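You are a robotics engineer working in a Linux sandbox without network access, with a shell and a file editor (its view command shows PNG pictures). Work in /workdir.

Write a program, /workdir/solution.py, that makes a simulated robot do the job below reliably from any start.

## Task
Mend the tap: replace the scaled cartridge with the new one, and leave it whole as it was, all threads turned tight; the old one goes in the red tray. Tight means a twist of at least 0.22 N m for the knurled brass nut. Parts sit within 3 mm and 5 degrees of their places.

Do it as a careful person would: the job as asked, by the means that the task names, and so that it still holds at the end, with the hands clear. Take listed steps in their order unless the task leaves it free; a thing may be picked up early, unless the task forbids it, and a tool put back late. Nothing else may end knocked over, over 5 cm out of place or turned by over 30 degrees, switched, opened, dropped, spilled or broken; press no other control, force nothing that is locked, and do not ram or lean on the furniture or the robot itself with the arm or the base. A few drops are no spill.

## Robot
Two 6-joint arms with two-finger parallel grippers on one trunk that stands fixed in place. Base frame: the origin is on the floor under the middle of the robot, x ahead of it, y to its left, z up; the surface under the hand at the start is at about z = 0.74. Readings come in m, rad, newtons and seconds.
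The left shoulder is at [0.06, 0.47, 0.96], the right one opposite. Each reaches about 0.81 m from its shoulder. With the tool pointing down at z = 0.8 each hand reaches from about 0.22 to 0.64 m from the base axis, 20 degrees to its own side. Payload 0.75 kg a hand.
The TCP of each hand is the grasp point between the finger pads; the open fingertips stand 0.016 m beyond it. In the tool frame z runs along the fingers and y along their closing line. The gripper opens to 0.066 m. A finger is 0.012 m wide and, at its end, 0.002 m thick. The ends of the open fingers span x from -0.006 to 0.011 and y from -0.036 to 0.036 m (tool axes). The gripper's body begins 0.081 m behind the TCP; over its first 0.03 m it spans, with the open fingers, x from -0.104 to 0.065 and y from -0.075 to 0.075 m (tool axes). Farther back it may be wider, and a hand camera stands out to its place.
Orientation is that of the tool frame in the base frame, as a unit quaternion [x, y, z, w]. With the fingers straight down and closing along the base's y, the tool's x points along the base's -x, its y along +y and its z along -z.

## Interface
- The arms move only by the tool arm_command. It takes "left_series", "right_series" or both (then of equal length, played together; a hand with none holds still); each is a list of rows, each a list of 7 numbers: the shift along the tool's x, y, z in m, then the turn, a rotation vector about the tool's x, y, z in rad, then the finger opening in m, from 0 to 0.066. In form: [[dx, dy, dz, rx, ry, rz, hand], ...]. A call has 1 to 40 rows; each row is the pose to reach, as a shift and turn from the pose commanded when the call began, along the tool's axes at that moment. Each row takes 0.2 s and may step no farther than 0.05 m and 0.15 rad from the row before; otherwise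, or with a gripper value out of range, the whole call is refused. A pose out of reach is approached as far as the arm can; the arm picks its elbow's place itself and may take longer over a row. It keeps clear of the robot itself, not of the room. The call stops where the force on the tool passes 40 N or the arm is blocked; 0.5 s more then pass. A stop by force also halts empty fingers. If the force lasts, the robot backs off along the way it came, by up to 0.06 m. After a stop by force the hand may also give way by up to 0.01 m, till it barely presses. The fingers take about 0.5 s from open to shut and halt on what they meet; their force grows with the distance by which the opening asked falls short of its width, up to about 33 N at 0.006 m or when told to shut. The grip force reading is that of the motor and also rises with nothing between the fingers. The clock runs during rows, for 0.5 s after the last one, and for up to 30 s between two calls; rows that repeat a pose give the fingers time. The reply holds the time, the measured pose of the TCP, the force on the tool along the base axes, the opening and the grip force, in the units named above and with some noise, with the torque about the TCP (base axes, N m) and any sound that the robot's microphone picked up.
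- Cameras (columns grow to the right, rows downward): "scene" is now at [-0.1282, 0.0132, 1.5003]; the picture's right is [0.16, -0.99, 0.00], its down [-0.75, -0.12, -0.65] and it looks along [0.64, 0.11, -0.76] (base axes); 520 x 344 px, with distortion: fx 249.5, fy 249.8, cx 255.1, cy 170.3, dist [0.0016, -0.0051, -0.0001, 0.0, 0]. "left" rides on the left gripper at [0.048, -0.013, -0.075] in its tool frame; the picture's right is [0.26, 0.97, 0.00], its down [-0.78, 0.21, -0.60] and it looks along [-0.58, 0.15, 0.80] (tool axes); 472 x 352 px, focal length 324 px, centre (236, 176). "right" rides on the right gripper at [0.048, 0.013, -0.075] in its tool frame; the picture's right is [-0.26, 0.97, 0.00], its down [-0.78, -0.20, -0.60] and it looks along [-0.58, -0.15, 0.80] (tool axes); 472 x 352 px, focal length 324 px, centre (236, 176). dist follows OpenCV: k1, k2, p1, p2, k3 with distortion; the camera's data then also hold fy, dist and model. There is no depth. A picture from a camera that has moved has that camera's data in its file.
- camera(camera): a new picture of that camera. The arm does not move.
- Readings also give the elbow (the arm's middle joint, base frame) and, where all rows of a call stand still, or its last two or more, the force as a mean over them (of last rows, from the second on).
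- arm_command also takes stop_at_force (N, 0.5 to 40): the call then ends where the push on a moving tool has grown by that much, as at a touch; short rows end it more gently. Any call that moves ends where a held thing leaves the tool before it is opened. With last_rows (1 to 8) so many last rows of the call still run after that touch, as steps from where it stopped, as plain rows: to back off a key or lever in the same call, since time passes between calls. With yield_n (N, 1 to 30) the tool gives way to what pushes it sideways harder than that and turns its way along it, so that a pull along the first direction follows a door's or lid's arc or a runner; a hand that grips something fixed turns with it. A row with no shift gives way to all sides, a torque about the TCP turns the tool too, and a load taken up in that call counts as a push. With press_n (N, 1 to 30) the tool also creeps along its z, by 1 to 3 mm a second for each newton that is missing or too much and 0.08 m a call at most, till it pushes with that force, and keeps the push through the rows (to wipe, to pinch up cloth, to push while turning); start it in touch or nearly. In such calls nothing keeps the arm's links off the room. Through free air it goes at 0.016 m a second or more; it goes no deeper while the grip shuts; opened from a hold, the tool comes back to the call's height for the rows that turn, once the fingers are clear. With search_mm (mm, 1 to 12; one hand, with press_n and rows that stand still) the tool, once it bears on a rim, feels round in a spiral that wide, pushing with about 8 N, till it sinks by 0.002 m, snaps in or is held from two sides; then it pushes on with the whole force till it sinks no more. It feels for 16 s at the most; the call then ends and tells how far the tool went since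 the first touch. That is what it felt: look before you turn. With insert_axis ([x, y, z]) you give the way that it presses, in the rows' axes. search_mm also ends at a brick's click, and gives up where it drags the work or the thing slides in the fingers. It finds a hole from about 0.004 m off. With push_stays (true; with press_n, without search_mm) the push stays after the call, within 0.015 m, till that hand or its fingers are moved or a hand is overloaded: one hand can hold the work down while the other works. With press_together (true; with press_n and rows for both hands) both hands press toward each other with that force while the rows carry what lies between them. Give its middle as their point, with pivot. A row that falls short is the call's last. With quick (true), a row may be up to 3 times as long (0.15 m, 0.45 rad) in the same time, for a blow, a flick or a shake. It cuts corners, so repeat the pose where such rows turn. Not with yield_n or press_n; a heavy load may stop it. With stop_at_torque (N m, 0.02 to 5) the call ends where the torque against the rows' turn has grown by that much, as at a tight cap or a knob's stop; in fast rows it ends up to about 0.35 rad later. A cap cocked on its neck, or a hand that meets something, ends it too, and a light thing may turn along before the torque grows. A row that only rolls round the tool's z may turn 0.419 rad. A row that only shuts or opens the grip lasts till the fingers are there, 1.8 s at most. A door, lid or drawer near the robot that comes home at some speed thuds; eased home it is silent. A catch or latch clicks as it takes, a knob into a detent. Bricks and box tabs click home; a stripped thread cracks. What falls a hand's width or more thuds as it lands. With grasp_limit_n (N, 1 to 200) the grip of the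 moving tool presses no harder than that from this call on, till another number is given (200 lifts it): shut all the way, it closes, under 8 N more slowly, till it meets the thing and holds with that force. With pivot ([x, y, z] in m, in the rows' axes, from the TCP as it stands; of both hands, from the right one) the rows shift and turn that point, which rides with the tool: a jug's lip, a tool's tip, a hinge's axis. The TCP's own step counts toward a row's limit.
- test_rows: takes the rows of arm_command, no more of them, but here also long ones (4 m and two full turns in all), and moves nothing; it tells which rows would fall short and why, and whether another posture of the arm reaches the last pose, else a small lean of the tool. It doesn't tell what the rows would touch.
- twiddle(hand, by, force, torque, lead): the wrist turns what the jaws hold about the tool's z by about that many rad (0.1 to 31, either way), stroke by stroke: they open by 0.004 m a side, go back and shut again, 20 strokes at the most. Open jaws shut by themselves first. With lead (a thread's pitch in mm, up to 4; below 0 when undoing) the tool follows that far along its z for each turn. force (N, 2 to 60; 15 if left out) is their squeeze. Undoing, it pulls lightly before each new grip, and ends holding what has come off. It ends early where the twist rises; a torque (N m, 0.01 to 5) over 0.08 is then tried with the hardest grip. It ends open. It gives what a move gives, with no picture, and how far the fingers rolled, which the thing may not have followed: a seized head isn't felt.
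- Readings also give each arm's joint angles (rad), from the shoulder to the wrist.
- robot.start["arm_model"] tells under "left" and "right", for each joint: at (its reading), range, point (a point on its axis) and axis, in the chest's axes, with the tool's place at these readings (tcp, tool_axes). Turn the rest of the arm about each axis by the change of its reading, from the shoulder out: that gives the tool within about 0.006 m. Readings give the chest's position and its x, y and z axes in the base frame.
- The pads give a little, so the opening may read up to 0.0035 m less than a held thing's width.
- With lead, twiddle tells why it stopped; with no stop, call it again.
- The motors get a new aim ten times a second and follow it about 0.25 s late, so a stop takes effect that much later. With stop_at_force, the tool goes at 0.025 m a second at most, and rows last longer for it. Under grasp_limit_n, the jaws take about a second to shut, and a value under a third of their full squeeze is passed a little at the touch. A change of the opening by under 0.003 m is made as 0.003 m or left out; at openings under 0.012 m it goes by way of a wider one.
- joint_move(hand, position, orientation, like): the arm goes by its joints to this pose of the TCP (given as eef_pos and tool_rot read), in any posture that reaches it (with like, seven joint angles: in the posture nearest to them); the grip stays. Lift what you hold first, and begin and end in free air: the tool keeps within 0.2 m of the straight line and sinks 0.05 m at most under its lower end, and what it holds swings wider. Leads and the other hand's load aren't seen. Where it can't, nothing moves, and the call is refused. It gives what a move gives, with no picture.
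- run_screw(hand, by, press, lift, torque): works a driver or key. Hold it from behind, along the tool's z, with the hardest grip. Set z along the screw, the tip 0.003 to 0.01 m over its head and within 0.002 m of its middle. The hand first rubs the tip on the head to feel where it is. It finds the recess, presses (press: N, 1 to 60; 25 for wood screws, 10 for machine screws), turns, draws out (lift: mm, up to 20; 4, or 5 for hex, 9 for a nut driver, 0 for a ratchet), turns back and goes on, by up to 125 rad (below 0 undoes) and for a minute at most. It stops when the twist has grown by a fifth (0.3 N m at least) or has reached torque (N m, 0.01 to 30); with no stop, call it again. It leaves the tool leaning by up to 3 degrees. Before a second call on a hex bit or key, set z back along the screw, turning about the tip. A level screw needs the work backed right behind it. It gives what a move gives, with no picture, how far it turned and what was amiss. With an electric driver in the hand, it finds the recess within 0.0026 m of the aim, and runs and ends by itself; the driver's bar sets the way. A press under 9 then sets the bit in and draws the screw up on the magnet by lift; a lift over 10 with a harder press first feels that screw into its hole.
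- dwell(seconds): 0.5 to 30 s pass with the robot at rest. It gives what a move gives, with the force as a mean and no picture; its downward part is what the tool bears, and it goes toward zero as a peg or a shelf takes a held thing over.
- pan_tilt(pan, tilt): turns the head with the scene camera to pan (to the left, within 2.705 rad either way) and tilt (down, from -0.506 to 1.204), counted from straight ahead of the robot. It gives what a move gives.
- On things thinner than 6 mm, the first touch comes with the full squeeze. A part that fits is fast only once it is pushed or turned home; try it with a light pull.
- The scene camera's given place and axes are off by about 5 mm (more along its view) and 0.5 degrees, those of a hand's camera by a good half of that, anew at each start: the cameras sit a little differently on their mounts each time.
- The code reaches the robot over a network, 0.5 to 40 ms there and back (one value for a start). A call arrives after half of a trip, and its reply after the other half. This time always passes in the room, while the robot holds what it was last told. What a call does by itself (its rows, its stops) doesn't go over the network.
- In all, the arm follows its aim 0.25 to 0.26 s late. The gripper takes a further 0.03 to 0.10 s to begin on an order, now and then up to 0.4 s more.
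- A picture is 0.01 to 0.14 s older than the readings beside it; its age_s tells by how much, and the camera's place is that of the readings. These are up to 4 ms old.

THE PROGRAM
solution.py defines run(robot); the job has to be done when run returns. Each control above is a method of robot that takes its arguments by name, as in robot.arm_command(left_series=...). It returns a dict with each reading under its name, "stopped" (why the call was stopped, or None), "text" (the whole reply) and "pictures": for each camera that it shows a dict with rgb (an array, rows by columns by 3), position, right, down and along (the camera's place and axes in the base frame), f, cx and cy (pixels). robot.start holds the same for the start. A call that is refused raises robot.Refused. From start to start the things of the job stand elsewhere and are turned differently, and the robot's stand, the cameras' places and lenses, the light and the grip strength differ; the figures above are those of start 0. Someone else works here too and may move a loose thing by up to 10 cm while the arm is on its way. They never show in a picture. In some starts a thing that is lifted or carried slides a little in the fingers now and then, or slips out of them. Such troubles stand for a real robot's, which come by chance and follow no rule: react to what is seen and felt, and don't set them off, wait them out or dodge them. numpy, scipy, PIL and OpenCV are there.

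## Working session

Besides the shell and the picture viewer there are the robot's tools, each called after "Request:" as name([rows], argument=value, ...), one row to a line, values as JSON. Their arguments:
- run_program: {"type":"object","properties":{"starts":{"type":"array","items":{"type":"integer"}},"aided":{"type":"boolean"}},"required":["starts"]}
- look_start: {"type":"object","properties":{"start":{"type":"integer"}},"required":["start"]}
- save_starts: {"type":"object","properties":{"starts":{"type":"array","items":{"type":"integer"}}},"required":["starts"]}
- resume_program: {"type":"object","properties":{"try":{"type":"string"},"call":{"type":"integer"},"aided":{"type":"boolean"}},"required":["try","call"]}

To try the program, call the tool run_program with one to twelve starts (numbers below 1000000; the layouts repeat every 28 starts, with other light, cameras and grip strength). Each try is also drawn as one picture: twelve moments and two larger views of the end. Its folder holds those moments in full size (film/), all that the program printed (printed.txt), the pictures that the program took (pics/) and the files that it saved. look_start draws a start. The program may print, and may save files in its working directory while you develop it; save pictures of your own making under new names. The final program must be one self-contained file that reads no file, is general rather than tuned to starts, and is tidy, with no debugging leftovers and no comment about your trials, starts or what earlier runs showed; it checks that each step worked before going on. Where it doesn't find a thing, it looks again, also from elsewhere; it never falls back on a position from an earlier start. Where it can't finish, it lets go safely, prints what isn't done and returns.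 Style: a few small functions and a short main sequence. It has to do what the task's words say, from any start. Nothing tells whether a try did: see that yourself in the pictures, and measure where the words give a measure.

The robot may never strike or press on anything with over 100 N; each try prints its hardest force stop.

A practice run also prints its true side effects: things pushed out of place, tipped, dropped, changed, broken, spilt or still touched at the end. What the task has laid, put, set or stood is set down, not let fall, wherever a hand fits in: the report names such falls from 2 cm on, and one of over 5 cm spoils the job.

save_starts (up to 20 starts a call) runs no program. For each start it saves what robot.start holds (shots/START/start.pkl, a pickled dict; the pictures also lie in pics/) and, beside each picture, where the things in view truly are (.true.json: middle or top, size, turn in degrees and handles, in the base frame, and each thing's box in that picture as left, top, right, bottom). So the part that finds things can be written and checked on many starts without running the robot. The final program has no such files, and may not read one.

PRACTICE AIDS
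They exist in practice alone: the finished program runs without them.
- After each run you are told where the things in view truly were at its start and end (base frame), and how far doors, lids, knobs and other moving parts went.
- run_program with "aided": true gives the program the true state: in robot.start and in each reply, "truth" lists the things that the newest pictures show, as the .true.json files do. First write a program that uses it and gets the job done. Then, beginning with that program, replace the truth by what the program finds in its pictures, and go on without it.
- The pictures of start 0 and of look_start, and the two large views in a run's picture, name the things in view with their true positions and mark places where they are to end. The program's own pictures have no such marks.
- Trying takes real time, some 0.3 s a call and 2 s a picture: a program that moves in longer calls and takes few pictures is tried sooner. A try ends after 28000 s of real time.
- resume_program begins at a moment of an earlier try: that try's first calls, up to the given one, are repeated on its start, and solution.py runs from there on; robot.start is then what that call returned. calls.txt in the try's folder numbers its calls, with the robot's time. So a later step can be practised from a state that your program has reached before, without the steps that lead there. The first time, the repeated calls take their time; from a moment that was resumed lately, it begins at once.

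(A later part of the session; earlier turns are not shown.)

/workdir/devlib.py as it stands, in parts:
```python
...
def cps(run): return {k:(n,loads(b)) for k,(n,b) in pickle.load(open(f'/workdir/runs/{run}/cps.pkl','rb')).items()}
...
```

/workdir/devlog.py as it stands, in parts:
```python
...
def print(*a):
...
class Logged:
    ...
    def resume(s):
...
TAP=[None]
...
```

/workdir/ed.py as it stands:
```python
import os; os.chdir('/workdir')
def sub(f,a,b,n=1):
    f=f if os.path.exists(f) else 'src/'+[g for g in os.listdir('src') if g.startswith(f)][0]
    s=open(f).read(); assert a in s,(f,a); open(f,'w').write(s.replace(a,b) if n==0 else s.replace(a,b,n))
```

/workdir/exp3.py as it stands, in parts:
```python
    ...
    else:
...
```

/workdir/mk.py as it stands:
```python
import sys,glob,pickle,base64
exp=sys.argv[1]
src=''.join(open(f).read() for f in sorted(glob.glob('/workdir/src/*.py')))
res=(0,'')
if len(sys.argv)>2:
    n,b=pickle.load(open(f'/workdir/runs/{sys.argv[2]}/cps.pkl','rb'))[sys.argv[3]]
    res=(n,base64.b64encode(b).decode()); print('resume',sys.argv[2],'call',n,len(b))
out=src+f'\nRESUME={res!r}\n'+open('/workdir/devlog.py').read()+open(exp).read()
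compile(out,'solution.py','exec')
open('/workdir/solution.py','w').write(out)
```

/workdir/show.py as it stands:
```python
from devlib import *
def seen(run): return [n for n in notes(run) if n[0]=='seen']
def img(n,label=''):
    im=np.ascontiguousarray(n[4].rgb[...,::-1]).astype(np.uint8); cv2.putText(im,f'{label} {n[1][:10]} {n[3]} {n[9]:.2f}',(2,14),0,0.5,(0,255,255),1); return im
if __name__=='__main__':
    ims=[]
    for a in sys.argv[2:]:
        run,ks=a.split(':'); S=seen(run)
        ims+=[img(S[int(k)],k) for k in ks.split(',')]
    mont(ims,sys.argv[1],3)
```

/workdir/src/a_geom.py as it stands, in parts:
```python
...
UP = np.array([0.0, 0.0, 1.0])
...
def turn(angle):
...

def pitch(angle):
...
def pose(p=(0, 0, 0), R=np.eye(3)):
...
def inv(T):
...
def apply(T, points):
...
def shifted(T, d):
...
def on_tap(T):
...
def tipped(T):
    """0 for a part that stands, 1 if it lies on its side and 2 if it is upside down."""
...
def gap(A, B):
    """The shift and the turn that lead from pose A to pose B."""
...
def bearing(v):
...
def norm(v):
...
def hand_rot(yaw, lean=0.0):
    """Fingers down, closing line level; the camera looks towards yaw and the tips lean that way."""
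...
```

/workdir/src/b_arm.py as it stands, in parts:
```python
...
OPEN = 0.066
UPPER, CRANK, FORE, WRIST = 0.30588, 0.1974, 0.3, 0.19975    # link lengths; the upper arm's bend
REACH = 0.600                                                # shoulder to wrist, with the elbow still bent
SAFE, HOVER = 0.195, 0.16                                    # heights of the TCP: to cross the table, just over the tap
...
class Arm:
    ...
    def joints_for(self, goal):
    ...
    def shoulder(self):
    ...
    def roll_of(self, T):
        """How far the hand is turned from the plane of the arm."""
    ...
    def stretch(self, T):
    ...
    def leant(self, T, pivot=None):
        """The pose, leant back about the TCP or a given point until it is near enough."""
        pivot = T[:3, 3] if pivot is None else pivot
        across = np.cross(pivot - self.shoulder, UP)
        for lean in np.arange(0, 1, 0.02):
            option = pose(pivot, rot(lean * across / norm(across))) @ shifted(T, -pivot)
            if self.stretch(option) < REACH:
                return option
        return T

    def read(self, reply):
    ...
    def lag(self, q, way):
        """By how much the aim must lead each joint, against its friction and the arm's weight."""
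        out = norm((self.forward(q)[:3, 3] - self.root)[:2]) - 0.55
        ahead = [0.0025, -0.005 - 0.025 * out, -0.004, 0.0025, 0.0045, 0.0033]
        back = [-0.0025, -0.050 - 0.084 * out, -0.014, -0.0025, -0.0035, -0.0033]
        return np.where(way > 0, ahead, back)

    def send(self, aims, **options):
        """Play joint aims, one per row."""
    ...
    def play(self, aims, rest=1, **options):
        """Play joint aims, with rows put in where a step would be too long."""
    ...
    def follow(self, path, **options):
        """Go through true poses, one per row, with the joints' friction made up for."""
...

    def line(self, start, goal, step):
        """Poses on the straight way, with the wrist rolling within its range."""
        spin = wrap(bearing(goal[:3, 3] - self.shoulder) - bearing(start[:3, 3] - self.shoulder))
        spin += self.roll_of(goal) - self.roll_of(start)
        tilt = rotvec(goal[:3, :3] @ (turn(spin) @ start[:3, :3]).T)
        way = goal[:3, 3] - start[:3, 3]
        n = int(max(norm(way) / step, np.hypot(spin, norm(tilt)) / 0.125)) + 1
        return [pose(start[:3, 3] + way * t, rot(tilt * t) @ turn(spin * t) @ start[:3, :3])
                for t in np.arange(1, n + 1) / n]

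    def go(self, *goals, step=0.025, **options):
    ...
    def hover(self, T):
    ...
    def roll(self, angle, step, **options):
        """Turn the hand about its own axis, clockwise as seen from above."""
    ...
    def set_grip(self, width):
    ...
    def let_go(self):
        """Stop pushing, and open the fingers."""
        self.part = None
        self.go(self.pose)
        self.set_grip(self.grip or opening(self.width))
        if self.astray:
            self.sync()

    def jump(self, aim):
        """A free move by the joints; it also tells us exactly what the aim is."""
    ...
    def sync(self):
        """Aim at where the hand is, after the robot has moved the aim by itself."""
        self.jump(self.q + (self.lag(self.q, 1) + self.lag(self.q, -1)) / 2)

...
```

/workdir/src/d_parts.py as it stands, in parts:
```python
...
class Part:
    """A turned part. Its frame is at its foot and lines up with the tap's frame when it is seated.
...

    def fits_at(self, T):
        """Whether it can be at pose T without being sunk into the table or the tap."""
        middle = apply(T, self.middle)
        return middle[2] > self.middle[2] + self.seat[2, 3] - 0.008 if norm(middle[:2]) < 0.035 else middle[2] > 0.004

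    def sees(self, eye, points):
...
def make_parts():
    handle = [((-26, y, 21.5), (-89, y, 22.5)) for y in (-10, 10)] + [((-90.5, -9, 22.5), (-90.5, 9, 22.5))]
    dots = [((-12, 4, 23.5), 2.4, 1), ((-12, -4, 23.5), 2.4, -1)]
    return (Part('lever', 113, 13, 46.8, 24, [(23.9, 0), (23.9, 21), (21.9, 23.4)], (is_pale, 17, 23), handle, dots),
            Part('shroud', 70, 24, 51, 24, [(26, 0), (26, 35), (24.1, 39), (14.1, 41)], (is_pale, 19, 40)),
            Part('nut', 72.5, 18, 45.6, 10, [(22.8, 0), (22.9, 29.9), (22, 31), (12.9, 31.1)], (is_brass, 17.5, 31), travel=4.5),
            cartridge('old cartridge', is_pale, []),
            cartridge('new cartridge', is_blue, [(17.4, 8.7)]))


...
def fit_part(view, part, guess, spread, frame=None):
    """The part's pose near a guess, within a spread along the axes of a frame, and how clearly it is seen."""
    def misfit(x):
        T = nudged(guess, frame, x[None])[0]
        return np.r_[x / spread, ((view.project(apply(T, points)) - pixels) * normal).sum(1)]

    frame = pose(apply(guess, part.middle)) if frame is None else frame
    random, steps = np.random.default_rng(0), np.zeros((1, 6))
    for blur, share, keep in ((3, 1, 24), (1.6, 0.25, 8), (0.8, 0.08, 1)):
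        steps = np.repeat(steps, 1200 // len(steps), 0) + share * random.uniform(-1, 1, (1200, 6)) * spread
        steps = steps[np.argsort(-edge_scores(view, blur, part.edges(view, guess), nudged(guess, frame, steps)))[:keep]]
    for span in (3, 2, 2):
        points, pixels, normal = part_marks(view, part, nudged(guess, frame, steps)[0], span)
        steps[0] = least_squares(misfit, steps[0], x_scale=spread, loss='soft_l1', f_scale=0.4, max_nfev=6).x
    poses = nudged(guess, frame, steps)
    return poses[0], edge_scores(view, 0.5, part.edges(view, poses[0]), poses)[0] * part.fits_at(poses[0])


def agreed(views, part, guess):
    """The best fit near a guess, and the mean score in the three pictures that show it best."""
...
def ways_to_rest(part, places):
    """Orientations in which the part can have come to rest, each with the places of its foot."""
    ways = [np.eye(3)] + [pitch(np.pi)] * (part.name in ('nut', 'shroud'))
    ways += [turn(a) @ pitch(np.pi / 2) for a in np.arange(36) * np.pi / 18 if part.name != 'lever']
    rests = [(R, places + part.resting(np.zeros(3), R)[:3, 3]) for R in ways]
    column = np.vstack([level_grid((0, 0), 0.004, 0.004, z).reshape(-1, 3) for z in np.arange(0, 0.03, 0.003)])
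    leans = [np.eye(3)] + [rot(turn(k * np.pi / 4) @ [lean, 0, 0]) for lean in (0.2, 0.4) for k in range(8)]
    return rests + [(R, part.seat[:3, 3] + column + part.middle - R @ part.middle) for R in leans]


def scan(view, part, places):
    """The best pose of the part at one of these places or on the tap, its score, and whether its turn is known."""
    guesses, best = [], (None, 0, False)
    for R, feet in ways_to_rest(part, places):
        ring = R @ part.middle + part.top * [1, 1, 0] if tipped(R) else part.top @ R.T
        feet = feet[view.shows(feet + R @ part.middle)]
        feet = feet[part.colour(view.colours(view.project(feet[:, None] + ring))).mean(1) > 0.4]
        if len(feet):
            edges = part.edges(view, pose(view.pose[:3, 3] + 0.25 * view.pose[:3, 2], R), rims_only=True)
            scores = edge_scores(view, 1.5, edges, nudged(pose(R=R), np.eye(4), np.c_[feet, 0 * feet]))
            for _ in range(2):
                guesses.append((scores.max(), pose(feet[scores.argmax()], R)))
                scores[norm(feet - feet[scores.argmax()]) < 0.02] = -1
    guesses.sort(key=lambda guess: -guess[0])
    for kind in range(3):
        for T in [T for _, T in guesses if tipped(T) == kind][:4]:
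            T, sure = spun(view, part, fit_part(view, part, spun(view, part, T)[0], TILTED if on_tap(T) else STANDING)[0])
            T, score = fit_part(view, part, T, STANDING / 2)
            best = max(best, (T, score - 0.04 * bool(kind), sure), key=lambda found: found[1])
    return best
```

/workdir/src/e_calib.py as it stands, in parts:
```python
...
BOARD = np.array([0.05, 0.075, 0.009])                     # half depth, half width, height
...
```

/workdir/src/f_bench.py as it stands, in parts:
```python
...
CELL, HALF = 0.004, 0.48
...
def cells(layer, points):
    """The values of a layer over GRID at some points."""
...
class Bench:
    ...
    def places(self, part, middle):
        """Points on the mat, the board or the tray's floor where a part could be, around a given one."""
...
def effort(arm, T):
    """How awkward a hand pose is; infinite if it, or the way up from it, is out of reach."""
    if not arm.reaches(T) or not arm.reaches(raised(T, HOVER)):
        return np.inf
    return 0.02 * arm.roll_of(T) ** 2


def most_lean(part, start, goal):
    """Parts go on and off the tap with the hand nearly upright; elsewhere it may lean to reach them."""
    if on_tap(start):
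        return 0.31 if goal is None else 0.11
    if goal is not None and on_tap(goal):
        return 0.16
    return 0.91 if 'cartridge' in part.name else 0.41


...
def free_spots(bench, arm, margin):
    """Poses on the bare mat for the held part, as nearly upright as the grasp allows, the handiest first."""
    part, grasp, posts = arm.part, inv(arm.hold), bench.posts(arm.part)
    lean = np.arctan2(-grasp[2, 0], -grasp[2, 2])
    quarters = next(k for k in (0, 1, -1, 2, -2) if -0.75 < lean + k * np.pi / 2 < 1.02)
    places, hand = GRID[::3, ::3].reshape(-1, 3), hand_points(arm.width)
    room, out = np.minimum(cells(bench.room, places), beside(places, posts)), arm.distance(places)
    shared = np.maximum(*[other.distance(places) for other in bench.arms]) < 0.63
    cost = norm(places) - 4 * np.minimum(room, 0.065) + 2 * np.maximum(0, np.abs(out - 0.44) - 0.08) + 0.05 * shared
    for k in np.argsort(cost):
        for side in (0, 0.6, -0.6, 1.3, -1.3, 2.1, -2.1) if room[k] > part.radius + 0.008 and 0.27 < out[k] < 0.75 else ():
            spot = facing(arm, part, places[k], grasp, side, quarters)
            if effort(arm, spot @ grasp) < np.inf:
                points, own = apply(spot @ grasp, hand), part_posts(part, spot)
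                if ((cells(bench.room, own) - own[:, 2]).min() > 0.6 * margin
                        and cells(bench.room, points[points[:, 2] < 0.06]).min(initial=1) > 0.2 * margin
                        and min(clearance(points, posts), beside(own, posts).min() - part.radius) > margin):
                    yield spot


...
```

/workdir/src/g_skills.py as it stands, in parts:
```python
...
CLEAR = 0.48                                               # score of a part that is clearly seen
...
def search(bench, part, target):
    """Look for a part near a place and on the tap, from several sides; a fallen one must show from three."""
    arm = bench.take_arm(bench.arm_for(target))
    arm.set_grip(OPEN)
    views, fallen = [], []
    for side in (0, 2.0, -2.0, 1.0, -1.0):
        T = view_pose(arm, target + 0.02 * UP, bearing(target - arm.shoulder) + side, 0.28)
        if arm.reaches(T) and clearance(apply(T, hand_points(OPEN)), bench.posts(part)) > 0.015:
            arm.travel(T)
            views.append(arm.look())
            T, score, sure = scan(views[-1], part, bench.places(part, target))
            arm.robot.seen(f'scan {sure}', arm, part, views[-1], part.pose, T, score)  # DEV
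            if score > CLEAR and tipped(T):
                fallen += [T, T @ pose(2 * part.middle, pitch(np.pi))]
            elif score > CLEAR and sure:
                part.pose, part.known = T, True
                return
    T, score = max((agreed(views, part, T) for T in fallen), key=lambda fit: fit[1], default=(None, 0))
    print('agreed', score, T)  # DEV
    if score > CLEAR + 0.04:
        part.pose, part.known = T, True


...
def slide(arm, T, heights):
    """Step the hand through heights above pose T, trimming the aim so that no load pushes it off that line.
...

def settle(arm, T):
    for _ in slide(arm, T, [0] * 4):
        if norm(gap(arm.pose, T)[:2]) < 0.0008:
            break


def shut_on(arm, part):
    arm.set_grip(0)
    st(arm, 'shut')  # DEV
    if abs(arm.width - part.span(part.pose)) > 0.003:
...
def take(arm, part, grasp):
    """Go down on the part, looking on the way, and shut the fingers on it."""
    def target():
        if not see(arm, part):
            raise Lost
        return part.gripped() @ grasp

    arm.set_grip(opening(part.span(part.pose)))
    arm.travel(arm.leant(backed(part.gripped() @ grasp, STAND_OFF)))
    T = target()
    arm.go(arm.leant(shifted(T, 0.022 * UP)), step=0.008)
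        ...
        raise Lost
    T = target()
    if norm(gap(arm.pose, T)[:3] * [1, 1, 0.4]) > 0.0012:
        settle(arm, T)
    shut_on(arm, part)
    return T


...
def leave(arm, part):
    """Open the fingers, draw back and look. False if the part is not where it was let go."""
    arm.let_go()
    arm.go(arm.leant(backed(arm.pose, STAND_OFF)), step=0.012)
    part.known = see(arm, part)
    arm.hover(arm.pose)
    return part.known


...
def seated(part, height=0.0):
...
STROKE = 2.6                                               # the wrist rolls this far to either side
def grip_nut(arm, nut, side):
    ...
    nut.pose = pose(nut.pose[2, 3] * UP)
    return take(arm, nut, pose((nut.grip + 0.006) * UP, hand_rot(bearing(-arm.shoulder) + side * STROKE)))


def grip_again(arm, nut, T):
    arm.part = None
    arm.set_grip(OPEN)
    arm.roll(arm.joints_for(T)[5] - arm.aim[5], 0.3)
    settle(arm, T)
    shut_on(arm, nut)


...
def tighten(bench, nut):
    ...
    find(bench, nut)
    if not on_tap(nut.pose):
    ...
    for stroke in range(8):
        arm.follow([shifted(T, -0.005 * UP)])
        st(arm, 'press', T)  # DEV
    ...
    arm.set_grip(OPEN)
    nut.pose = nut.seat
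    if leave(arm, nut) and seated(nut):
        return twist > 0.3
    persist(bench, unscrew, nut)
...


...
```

```bash
cd /workdir && cat > exp6.py <<'EOF'
def main(robot):
    bench=robot.resume(); TAP[0]=bench.TAP; arm=bench.main
    b=bearing(-arm.shoulder); d=turn(b)[:,0]
    arm.hover(pose([0,0,0.2],hand_rot(b,0.2)))
    for s in (0.575,0.585,0.590,0.594,0.597,0.600,0.602):
        z=0.16; h=z+WRIST-arm.shoulder[2]
        T=pose(np.r_[(arm.shoulder+d*np.sqrt(s*s-h*h))[:2],z],hand_rot(b))
        arm.go(shifted(T,0.01*UP)); arm.go(T,step=0.004); Z=[];F=[]
        for k in range(4):
            arm.send([arm.aim]*3); Z.append(gap(T,arm.pose)[:3]); F.append(arm.force[0])
        for a in (1.5,-1.5,1.5,-1.5):
            arm.roll(a,0.2); Z.append(gap(T,arm.pose)[:3]); F.append(arm.force[0])
        print('SUM',s,'z',np.round(np.array(Z)[:,2]*1000,1),'lat',np.round(norm(np.array(Z)[:,:2]).max()*1000,1),'F',np.round(F))
EOF
python3 mk.py exp6.py 034_start1000 s0
```

```text
resume 034_start1000 call 25 592896
```

Request:
resume_program(try="034_start1000", call=25, aided=true)

```text
start 1000: the program ran to its end; ended at 153 s after 71 calls; force stops 0; side effects: none; picture: runs/035_start1000/film.png
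truly, at the start (base frame, m): new cartridge middle [0.389, -0.047, 0.774], turned -175.0 degrees; chrome shroud middle [0.512, 0.08, 0.831], turned -90.0 degrees; tap lever middle [0.478, 0.08, 0.866], turned -90.0 degrees; red tray top [0.491, 0.253, 0.744], turned -102.0 degrees; red tray middle [0.491, 0.253, 0.752], turned -102.0 degrees; valve head middle [0.517, 0.52, 0.767], turned -90.0 degrees; valve head middle [0.437, 0.56, 0.767], turned -90.0 degrees; thermometer middle [0.607, 0.53, 0.76], turned -90.0 degrees; valve head middle [0.517, 0.6, 0.767], turned -90.0 degrees; leaflet middle [0.729, 0.179, 0.873], turned -101.0 degrees; air vent middle [0.607, 0.6, 0.783], turned -90.0 degrees; drilled block middle [0.607, 0.565, 0.751], turned -90.0 degrees
truly, at the end (base frame, m): new cartridge middle [0.389, -0.047, 0.774], turned -175.0 degrees; chrome shroud middle [0.512, 0.08, 0.831], turned -90.0 degrees; tap lever middle [0.478, 0.08, 0.866], turned -90.0 degrees; red tray top [0.491, 0.253, 0.744], turned -102.0 degrees; red tray middle [0.491, 0.253, 0.752], turned -102.0 degrees; leaflet middle [0.729, 0.179, 0.873], turned -101.0 degrees
SUM 0.575 z [-1.  -1.  -1.  -1.  -6.7 -6.1 -4.9 -7.6] lat 1.8 F [  5.   4.   4.   5.   5. -13.  -3.  -5.]
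SUM 0.585 z [-0.8 -0.8 -0.8 -0.8 -3.7 -5.2 -5.5 -7.6] lat 1.2 F [  3.   3.   3.   4. -17.   5.  -6.  -8.]
SUM 0.59 z [-0.2 -0.2 -0.2 -0.2 -7.9 -8.2 -7.3 -5.6] lat 5.0 F [-5. -5. -4. -5. -3.  6.  7.  7.]
SUM 0.594 z [1.3 1.3 1.3 1.3 1.4 4.8 2.8 4.6] lat 1.6 F [18. 18. 19. 18. 11.  2. 16. 12.]
SUM 0.597 z [-0.9 -0.9 -0.9 -0.9 -7.8 -6.1 -6.1 -5.3] lat 3.0 F [ 3.  3.  3.  4.  6.  7. -4.  6.]
SUM 0.6 z [ 1.   1.   1.   1.   4.4  3.7  8.4 11.5] lat 2.4 F [20. 20. 19. 21. -2. 19. -8. -9.]
SUM 0.602 z [-6.  -6.  -6.  -6.  -7.9 -6.2 -4.7 -7.4] lat 1.6 F [  2.   2.   1.   2.  -2.  -4. -13.   4.]
```

```bash
cd /workdir && cat > t41.py <<'EOF'
import re,glob,numpy as np,sys
for f in sorted(glob.glob('runs/02[5-9]*/log.txt')+glob.glob('runs/03[4-9]*/log.txt')+glob.glob('runs/0[4-9]*/log.txt')):
    step='';Z=[];S=[];n=0
    for l in open(f):
        if l.startswith('STEP'): step=l.split()[1]; n+=step=='tighten'
        m=re.search(r'err\[([^\]]*)\]',l)
        if step in('tighten','unscrew') and l.startswith('  slide 0 ') and m: Z.append([float(x) for x in m.group(1).split()])
        m=re.search(r'^shut t\S+ p\[([^\]]*)\]',l)
        if step in('tighten','unscrew') and m: S.append([float(x) for x in m.group(1).split()])
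    if Z and f[5:8]>=(sys.argv[1:] or ['0'])[0]: Z=np.array(Z);S=np.array(S); print(f[5:-8],int(f.split('start')[1][:-8])%28,'tightens',n,'n',len(Z),'z',Z[:,2].min(),Z[:,2].max(),'lat',np.hypot(*Z[:,:2].T).max().round(1),'shut z',S[:,2].min(),S[:,2].max(),'lat',np.hypot(*S[:,:2].T).max().round(1))
EOF
python3 t41.py; sed -n '328,366p' runs/034_start1000/log.txt | sed 's/ ff[0-9.]*//; s/trim\[[^]]*\]//' | cut -c1-150 | grep -v tight
```

```text
025_start1 1 tightens 1 n 15 z -4.7 1.6 lat 1.9 shut z 94.1 103.1 lat 2.2
025_start2 2 tightens 1 n 16 z -1.7 1.9 lat 2.1 shut z 96.9 100.7 lat 4.0
025_start4 4 tightens 1 n 33 z -8.8 7.1 lat 4.5 shut z 87.1 104.2 lat 3.4
025_start6 6 tightens 1 n 16 z -2.5 3.1 lat 2.2 shut z 95.1 102.5 lat 2.7
025_start7 7 tightens 1 n 20 z -2.3 4.5 lat 2.5 shut z 94.3 103.1 lat 3.1
025_start8 8 tightens 0 n 9 z -3.4 2.7 lat 2.1 shut z 97.9 100.1 lat 3.8
026_start12 12 tightens 1 n 12 z -1.0 0.8 lat 1.4 shut z 95.8 101.7 lat 1.9
026_start13 13 tightens 0 n 10 z -0.8 1.8 lat 1.2 shut z 95.6 98.1 lat 2.2
026_start15 15 tightens 1 n 10 z -0.7 1.6 lat 1.6 shut z 96.3 102.8 lat 1.9
026_start16 16 tightens 1 n 14 z -4.0 4.5 lat 2.0 shut z 93.7 99.5 lat 2.0
026_start21 21 tightens 1 n 27 z -9.0 2.8 lat 3.0 shut z 94.7 97.3 lat 4.5
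026_start25 25 tightens 0 n 6 z -1.6 1.1 lat 1.9 shut z 96.4 98.6 lat 1.8
026_start8 8 tightens 1 n 13 z -1.3 2.6 lat 3.0 shut z 95.8 102.5 lat 2.8
026_start9 9 tightens 1 n 21 z -3.6 13.1 lat 3.9 shut z 97.1 110.8 lat 3.9
029_start13 13 tightens 1 n 25 z -2.7 2.9 lat 3.0 shut z 95.7 103.4 lat 2.2
029_start25 25 tightens 1 n 12 z -1.1 1.2 lat 1.2 shut z 95.8 102.2 lat 2.4
029_start8 8 tightens 1 n 19 z -2.0 1.1 lat 1.4 shut z 95.8 103.7 lat 2.4
034_start1000 20 tightens 4 n 64 z -12.8 16.8 lat 3.8 shut z 82.6 114.9 lat 5.9
034_start1002 22 tightens 0 n 5 z -5.0 1.7 lat 0.9 shut z 90.9 97.6 lat 1.8
034_start1007 27 tightens 1 n 18 z -2.1 1.3 lat 2.7 shut z 95.6 102.7 lat 2.6
034_start1008 0 tightens 1 n 13 z -5.0 1.6 lat 2.8 shut z 95.6 102.8 lat 2.5
034_start1011 3 tightens 1 n 17 z -0.6 2.1 lat 1.5 shut z 94.9 101.8 lat 1.7
034_start16 16 tightens 1 n 15 z -2.7 2.5 lat 1.8 shut z 95.1 101.0 lat 3.3
   SEEN see nut 0.86 p[ 0.5 -1.3 78.5] yaw0.0 tilt[-0.1  0. ] moved[ 0.5 -1.3 -0.7] TRUTHERR[ 0.5 -1.3  1. ] -69 truetilt 0 call 498
  slide 14  t768.2 p[ -1.4   0.1 115.4] tilt[0.1 0.2] yaw107.8 F[-14.2  13.6  -0.4] M[-0.2  -0.12 -0.02] w64.8 err[-1.9  1.4 12.8] [ 0.2 -0.1 -0.1]
  slide 6  t769.2 p[  0.3  -1.2 107.3] tilt[-0.  -0.1] yaw107.8 F[-13.8  12.3   0.2] M[ 0.02 -0.02  0.04] w64.8 err[-0.1  0.1  4.8] [-0.1  0.  -0.1]
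  slide 0  t770.1 p[  2.3  -1.9 102.1] tilt[ 0.2 -0.1] yaw108.1 F[-12.5  10.8  -0.3] M[-0.25 -0.15 -0.09] w64.8 err[ 1.9 -0.7 -0.5] [-0.1 -0.2  0.2]
   SEEN see nut 0.81 p[ 0.7 -1.6 77.7] yaw0.0 tilt[-0.  -0.1] moved[ 0.2 -0.3 -0.8] TRUTHERR[ 0.7 -1.6  0.2] -69 truetilt 0 call 503
  slide 0  t771.3 p[  0.8  -2.9 102.8] tilt[ 0.4 -0.3] yaw107.9 F[ 17.4 -14.1  -1.3] M[0.18 0.06 0.01] w64.8 err[ 0.2 -1.3  1.1] [-0.3 -0.4 -0. ]
  slide 0  t772.2 p[ 0.5 -1.2 99.7] tilt[-0.4 -0. ] yaw108.0 F[-11.8   9.7   0.7] M[-0.17 -0.21  0.03] w64.8 err[-0.2  0.4 -2. ] [-0.   0.4  0. ]
shut t773.5 p[ 0.4 -0.8 98.1] tilt[-0.4  0.3] yaw107.8 F[ 11.7 -10.7   8. ] M[0.29 0.34 0.03] w46.1
press t774.4 p[ 0.5 -0.9 99.8] tilt[ 0.1 -0.1] yaw108.0 F[-12.3  11.4  -3.7] M[-0.21 -0.16 -0.01] w46.1 err[-0.2  0.8 -1.9] [-0.1 -0.1  0.1]
stroke t786.5 p[  2.   -3.8 108.4] tilt[ 1.2 -0.6] yaw170.3 F[10.7 -9.8 -0.3] M[0.21 0.1  0.02] w46.1 err[ 1.3 -2.1  6.7] [-1.2 -0.7 62.3]
  slide 0  t793.4 p[  1.3  -2.6 100. ] tilt[-0.  -0.1] yaw108.1 F[-7.4  6.5  1. ] M[-0.05 -0.1   0.  ] w65.9 err[ 0.6 -1.  -0.7] [-0.1  0.   0.2]
  slide 0  t794.3 p[  3.1  -2.2 102.5] tilt[ 0.4 -0.3] yaw107.6 F[ 14.  -12.4  -3.1] M[0.04 0.16 0.01] w65.9 err[ 2.4 -0.5  1.8] [-0.3 -0.4 -0.4]
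  slide 0  t795.2 p[  0.8  -1.7 100.9] tilt[ 0.3 -0.2] yaw108.1 F[ 18.1 -15.6  -1.2] M[ 0.11  0.25 -0.05] w65.9 err[ 0.1 -0.1  0.2] [-0.2 -0.3  0.2]
shut t796.6 p[  2.4  -3.2 114.9] tilt[ 1.  -0.7] yaw108.1 F[-10.1   8.4  -2.9] M[-0.1  -0.2  -0.02] w46.1
press t797.5 p[  2.6  -3.1 104.1] tilt[ 0.4 -0.6] yaw108.0 F[-4.3  2.8 10.4] M[ 0.28  0.28 -0.01] w46.1 err[ 1.9 -1.4  2.4] [-0.6 -0.4  0.1]
stroke t800.5 p[ -0.3  -3.6 102.5] tilt[-0.1 -0.5] yaw62.1 F[ 6.5 -4.5  6.1] M[-0.04  0.22 -0.07] w45.7 err[-1.  -2.   0.7] [ -0.5  -0.1 -45.8] stoppe
   SEEN see nut 0.84 p[-2.4 -5.4 83.4] yaw0.2 tilt[ 0.  -1.9] moved[-2.4 -5.4 10.9] TRUTHERR[-1.4 -2.4  3.9] -72 truetilt 8 call 542
STEP unscrew nut
```

```bash
cd /workdir && cat > t42.py <<'EOF'
import re,glob,numpy as np,sys
R={}
for f in sorted(glob.glob('runs/0[2-9]*/log.txt')):
    if f[5:8]<(sys.argv[1:] or ['025'])[0]: continue
    L=open(f).read().split('\n'); step=''
    for k,l in enumerate(L):
        if l.startswith('STEP'): step=l[5:]
        m=re.search(r'SEEN see (.*?) ([\d.]+) p\[([^\]]*)\].*tilt\[([^\]]*)\].*moved\[([^\]]*)\] TRUTHERR\[([^\]]*)\]',l)
        if m and step.startswith(('put_on','tighten')) and L[k+1].startswith(('CP','STEP')):
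            p=np.array(m.group(3).split(),float)
            if np.hypot(*p[:2])<15: R.setdefault(step,[]).append((f[5:-8],np.array(m.group(5).split(),float),np.array(m.group(6).split(),float)))
for s,v in R.items():
    M=np.array([x[1] for x in v]);E=np.array([x[2] for x in v]); print(s,len(v),'moved z',np.percentile(M[:,2],[0,10,50,90,100]).round(1),'norm',np.sort(np.linalg.norm(M,axis=1))[-4:].round(1),'err z',np.percentile(E[:,2],[0,10,50,90,100]).round(1))
EOF
python3 t42.py; grep -B3 -A8 "^LOST" runs/034_start16/log.txt runs/034_start1011/log.txt | cut -d: -f2- | cut -c1-200 | grep -v slide
```

```text
put_on new cartridge 20 moved z [-0.5 -0.2  0.3  0.8  5.5] norm [0.8 1.  1.3 5.7] err z [-0.5 -0.3  0.2  0.7  1.3]
put_on nut 22 moved z [0.5 0.7 1.4 2.1 3.8] norm [2.5 2.6 2.7 4.5] err z [0.  0.2 0.8 1.4 1.7]
tighten nut 21 moved z [ 0.9  1.3  1.8  2.3 10.9] norm [ 2.7  2.8  3.7 12.4] err z [0.9 1.3 1.8 2.3 3.9]
put_on shroud 18 moved z [-0.4 -0.1  0.4  0.8  1.1] norm [1.4 1.4 1.4 1.5] err z [-0.9 -0.6 -0.1  0.3  0.6]
put_on lever 13 moved z [0.  0.1 0.8 1.4 1.5] norm [1.  1.2 1.5 1.6] err z [-0.5 -0.4  0.3  0.9  1. ]
runs/034_start16/log.txt-   SEEN scan 0 new cartridge 0.79 p[-103.7 -149.7   -1.7] yaw136.2 tilt[-0.4 -0.5] moved[ 5.9  2.  -1.7] TRUTHERR[-1.4  1.  -1.7] -73 truetilt 0 call 222
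runs/034_start16/log.txt-   SEEN scan True new cartridge 0.80 p[-101.7 -151.2   -1.9] yaw-151.2 tilt[-0.  -0.4] moved[ 7.9  0.5 -1.9] TRUTHERR[ 0.6 -0.5 -1.9] -0 truetilt 0 call 224
runs/034_start16/log.txt-   SEEN see new cartridge -0.00 p[-101.7 -151.2   -1.9] yaw-151.2 tilt[-0.  -0.4] moved[0. 0. 0.] TRUTHERR[ 39.6 -53.5  -1.9] -1 truetilt 0 call 228
LOST t357.4 p[-110.7 -138.4  111.2] tilt[  9.7 -17.5] yaw-60.9 F[ 1.6 -4.6  4.9] M[0.26 0.15 0.  ] w26.9 ff0.0
runs/034_start16/log.txt-CP lost228 228
runs/034_start16/log.txt-STEP put_on new cartridge
runs/034_start16/log.txt-   SEEN scan True new cartridge 0.84 p[-150.2  -88.     0.3] yaw-142.0 tilt[-0.5  0.4] moved[10.5  2.   0.3] TRUTHERR[-0.9 -1.3  0.3] 8 truetilt 0 call 235
runs/034_start16/log.txt-   SEEN see new cartridge 0.83 p[-148.9  -87.4   -0.1] yaw-147.1 tilt[-0.3  0.2] moved[ 1.3  0.6 -0.4] TRUTHERR[ 0.4 -0.7 -0.1] 3 truetilt 0 call 238
runs/034_start16/log.txt-   SEEN see new cartridge 0.86 p[-149.2  -87.9   -1.2] yaw-148.8 tilt[-0.1  0.3] moved[-0.3 -0.5 -1. ] TRUTHERR[ 0.1 -1.1 -1.2] 1 truetilt 0 call 243
--
runs/034_start1011/log.txt-   SEEN see old cartridge 0.72 p[-142.8  -35.    -1. ] yaw89.3 tilt[-0.2  0.1] moved[ 0.2 -0.2  0.6] TRUTHERR[ 0.2 -1.5 -1. ] -1 truetilt 0 call 194
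runs/034_start1011/log.txt-STEP discard old cartridge
runs/034_start1011/log.txt-   SEEN see old cartridge 0.24 p[-144.5  -31.6   -3.2] yaw83.5 tilt[-0.2  0.1] moved[-1.8  3.4 -2.2] TRUTHERR[  9.5 -48.1  -3.2] -9 truetilt 0 call 200
LOST t291.9 p[-142.1  -66.6  104.3] tilt[ 0.5 35. ] yaw89.5 F[1.1 1.2 4.5] M[0.08 0.2  0.25] w26.9 ff0.0
runs/034_start1011/log.txt-CP lost200 200
runs/034_start1011/log.txt-STEP discard old cartridge
runs/034_start1011/log.txt-   SEEN scan True old cartridge 0.72 p[-153.4   14.7   -0. ] yaw91.8 tilt[-0.4 -0.1] moved[-10.6  49.7   1. ] TRUTHERR[ 0.7 -1.8 -0. ] -0 truetilt 0 call 207
runs/034_start1011/log.txt-calib left 4 80.75 0.06160182879935146 [-0.   -0.12 -0.09  1.39  0.52 -1.51] [-0.0004  0.0011 -0.0053] [ 0.4643 -0.0659  0.745 ]
runs/034_start1011/log.txt-   SEEN see old cartridge 0.76 p[-153.8   16.    -0.8] yaw92.4 tilt[-0.5 -0.1] moved[-0.5  1.3 -0.7] TRUTHERR[ 0.2 -0.5 -0.8] 0 truetilt 0 call 222
```

```bash
cd /workdir && cat > p6.py <<'EOF'
from ed import sub
sub('b_','REACH = 0.600 ','REACH = 0.594 ')
sub('b_','np.arange(0, 1, 0.02)','np.arange(0, 1, 0.01)')
sub('b_','''        """By how much the aim must lead each joint, against its friction and the arm's weight."""''','''        """By how much the aim must lead each joint to turn it one way (1, -1) or neither (0), under the arm's weight."""''')
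sub('b_','''        return np.where(way > 0, ahead, back)
''','''        return (np.add(ahead, back) + way * np.subtract(ahead, back)) / 2
''')
sub('b_','''    def line(self, start''','''    def hold(self, depth=0.0):
        """Stay in place with no joint straining against its friction, or bear down as if to sink by some depth."""
        self.way = np.sign(depth) * np.array([0, 1, 1, 0, 0, 0])
        q = self.joints_for(shifted(self.pose, -depth * UP))
        self.play([q + self.lag(q, self.way)], rest=0)

    def line(self, start''')
sub('b_','''        self.go(self.pose)
        self.set_grip(self.grip or''','''        self.hold()
        self.set_grip(self.grip or''')
sub('b_','''self.jump(self.q + (self.lag(self.q, 1) + self.lag(self.q, -1)) / 2)''','''self.jump(self.q + self.lag(self.q, 0))''')
sub('d_','''    def fits_at(self, T):
        """Whether it can be at pose T without being sunk into the table or the tap."""
        middle = apply(T, self.middle)
        return middle[2] > self.middle[2] + self.seat[2, 3] - 0.008 if norm(middle[:2]) < 0.035 else middle[2] > 0.004
''','''    def above(self, T):
        """How high it is at pose T over its seat, the board or the table."""
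        middle = apply(T, self.middle)
        if norm(middle[:2]) < 0.035:
            return middle[2] - apply(self.seat, self.middle)[2]
        return apply(T, self.points[:self.round])[:, 2].min() - BOARD[2] * (np.abs(middle) < BOARD)[:2].all()
''')
sub('d_','* part.fits_at(poses[0])','* (part.above(poses[0]) > -0.008)')
sub('d_',"Part('nut', 72.5,","Part('nut', 73.5,"); sub('d_','travel=4.5','travel=4')
sub('d_','''    return rests + [(R, part.seat[:3, 3] + column + part.middle - R @ part.middle) for R in leans]
''','''    near_tap = norm(part.pose[:2, 3]) < 0.08
    return rests + [(R, part.seat[:3, 3] + column + part.middle - R @ part.middle) for R in leans if near_tap]
''')
sub('d_','''            best = max(best, (T, score - 0.04 * bool(kind), sure), key=lambda found: found[1])
''','''            if part.above(T) < (0.035 if on_tap(T) else 0.012):
                best = max(best, (T, score - 0.04 * bool(kind), sure), key=lambda found: found[1])
''')
sub('f_','''    return 0.02 * arm.roll_of(T) ** 2
''','''    return 0.02 * arm.roll_of(T) ** 2 + 20 * max(0, arm.stretch(T) - 0.575)
''')
sub('f_','''    if on_tap(start):
        return 0.31 if goal is None else 0.11
    if goal is not None and on_tap(goal):
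        return 0.16
    return 0.91 if 'cartridge' in part.name else 0.41
''','''    if on_tap(start) or goal is not None and on_tap(goal):
        return 0.46 if 'cartridge' in part.name else 0.26
    return 0.91 if 'cartridge' in part.name else 0.41
''')
sub('f_','''    cost = norm(places) - 4 * np.minimum(room, 0.065) + 2 * np.maximum(0, np.abs(out - 0.44) - 0.08) + 0.05 * shared
''','''    cost = norm(places) - 4 * np.minimum(room, 0.065) + 2 * np.maximum(0, np.abs(out - 0.44) - 0.08) + 0.05 * shared
    cost -= part.height / part.radius * np.minimum(cells(distance_transform_edt(bench.table), places) * CELL, 0.13)
''')
sub('f_','''    """Poses on the bare mat for the held part, as nearly upright as the grasp allows, the handiest first."""''','''    """Poses on the bare mat for the held part, as nearly upright as the grasp allows.

    Those come first that are near the tap, roomy, easy to reach and well away from the table's edge.
    """''')
sub('g_','''            if score > CLEAR and tipped(T):
                fallen += [T, T @ pose(2 * part.middle, pitch(np.pi))]
            elif score > CLEAR and sure:
                part.pose, part.known = T, True
                return
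    T, score = max((agreed(views, part, T) for T in fallen)''','''            if score > CLEAR + 0.2 and sure and not tipped(T):
                part.pose, part.known = T, True
                return
            if score > CLEAR and sure:
                guesses += [T] + [T @ pose(2 * part.middle, pitch(np.pi))] * bool(tipped(T))
    T, score = max((agreed(views, part, T) for T in guesses)''')
sub('g_','views, fallen = [], []','views, guesses = [], []')
sub('g_','from several sides; a fallen one must show from three.','from several sides; one that is not plain must show from three.')
sub('g_','''def settle(arm, T):
    for _ in slide(arm, T, [0] * 4):
        if norm(gap(arm.pose, T)[:2]) < 0.0008:
            break


def shut_on(arm, part):
    arm.set_grip(0)
''','''def shut_on(arm, part, T):
    """Bring the open fingers to pose T and shut them on the part."""
    steps = slide(arm, T, [0] * 4)
    while norm(gap(arm.pose, T)[:3] * [1, 1, 0.5]) > 0.0014 and next(steps, None):
        pass
    arm.hold_still()
    arm.set_grip(0)
''')
sub('g_','''    if norm(gap(arm.pose, T)[:3] * [1, 1, 0.4]) > 0.0012:
        settle(arm, T)
    shut_on(arm, part)
''','''    shut_on(arm, part, T)
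''')
sub('b_','def hold(self, depth','def hold_still(self, depth'); sub('b_','self.hold()','self.hold_still()')
sub('g_','''    return take(arm, nut, pose((nut.grip + 0.006) * UP, hand_rot(bearing(-arm.shoulder) + side * STROKE)))
''','''    T = nut.pose @ pose((nut.grip + 0.006) * UP, hand_rot(bearing(-arm.shoulder) + side * STROKE))
    return take(arm, nut, inv(nut.pose) @ arm.leant(T, apply(nut.pose, nut.grip * UP)))
''')
sub('g_','''    arm.part = None
    arm.set_grip(OPEN)
    arm.roll(arm.joints_for(T)[5] - arm.aim[5], 0.3)
    settle(arm, T)
    shut_on(arm, nut)
''','''    arm.let_go()
    arm.roll(arm.joints_for(T)[5] - arm.aim[5], 0.3)
    shut_on(arm, nut, T)
''')
sub('g_','arm.follow([shifted(T, -0.005 * UP)])','arm.hold_still(0.004)')
sub('g_','''    arm.part = None
    arm.set_grip(OPEN)
    nut.pose = nut.seat
    if leave(arm, nut) and seated(nut):
''','''    nut.pose = nut.seat
    if leave(arm, nut) and seated(nut):
''')
EOF
python3 p6.py && grep -n "settle" src/*.py; python3 mk.py exp3.py; cat > t43.py <<'EOF'
from show import *
run=sys.argv[1]
S=seen(run); C=cps(run); n,b=list(C.values())[-1]
sc=[k for k,s in enumerate(S) if s[1].startswith('scan')]
for ks in [sc[i:i+5] for i in range(0,len(sc),5)]:
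    V=[];F=[]
    for k in ks:
        s=S[k]; part=[p for p in b.parts if p.name==s[3]][0]; part.pose=pose([0.02,0,0.1])
        v=s[4]; v.rgb=v.rgb.astype(np.float32); V.append(v)
        T,score,sure=scan(v,part,b.places(part,np.zeros(3)))
        print(k,round(score,2),sure,None if T is None else (T[:3,3].round(3),T[:3,2].round(2)))
        if score>CLEAR: F+=[T]
    print('agreed',[round(agreed(V,part,T)[1],2) for T in F])
EOF
OMP_NUM_THREADS=1 python3 t43.py 034_start1002
```

```text
21 0.4 1 (array([ 0.056, -0.067,  0.017]), array([ 0.05, -1.  , -0.  ]))
22 0.5 0 (array([-0.001, -0.004,  0.064]), array([-0.03, -0.33,  0.94]))
23 0.35 0 (array([ 0.012, -0.109, -0.   ]), array([ 0., -0.,  1.]))
24 0.41 1 (array([-0.009,  0.109,  0.015]), array([ 0.86, -0.51, -0.  ]))
25 0.55 True (array([0.015, 0.007, 0.063]), array([ 0.36, -0.33,  0.87]))
agreed [np.float64(0.31), np.float64(0.24)]
27 0.52 0 (array([ 0.004, -0.008,  0.064]), array([-0.47, -0.08,  0.88]))
28 0.28 0 (array([ 0.005, -0.008,  0.085]), array([0.13, 0.44, 0.89]))
29 0.49 0 (array([ 0.002, -0.001,  0.062]), array([-0.22,  0.38,  0.9 ]))
30 0.43 True (array([-0.024,  0.034,  0.026]), array([ 0.95,  0.32, -0.  ]))
31 0.56 1 (array([0.002, 0.076, 0.025]), array([-0.01, -1.  ,  0.01]))
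agreed [np.float64(0.28), np.float64(0.38), np.float64(0.33)]
32 0.44 1 (array([-0.012,  0.068,  0.023]), array([ 0.87, -0.5 ,  0.  ]))
33 0.26 True (array([-0.085,  0.099,  0.001]), array([0., 0., 1.]))
34 0.38 1 (array([0.105, 0.079, 0.011]), array([1., 0., 0.]))
35 0.26 1 (array([-0.028,  0.122,  0.014]), array([-0.08, -1.  ,  0.  ]))
36 0.64 True (array([ 0.006, -0.001,  0.066]), array([0.02, 0.18, 0.98]))
agreed [np.float64(0.29)]
38 0.25 True (array([-0.013, -0.003,  0.089]), array([ 0.48, -0.07,  0.88]))
39 0.5 True (array([ 0.016, -0.039,  0.038]), array([ 0.01, -1.  , -0.05]))
40 0.52 1 (array([0.006, 0.039, 0.021]), array([ 0.01,  1.  , -0.06]))
41 0.42 True (array([0.025, 0.038, 0.023]), array([-0.94,  0.33,  0.  ]))
42 0.42 1 (array([0.002, 0.075, 0.025]), array([-0.01, -1.  ,  0.  ]))
agreed [np.float64(0.46), np.float64(0.17)]
```

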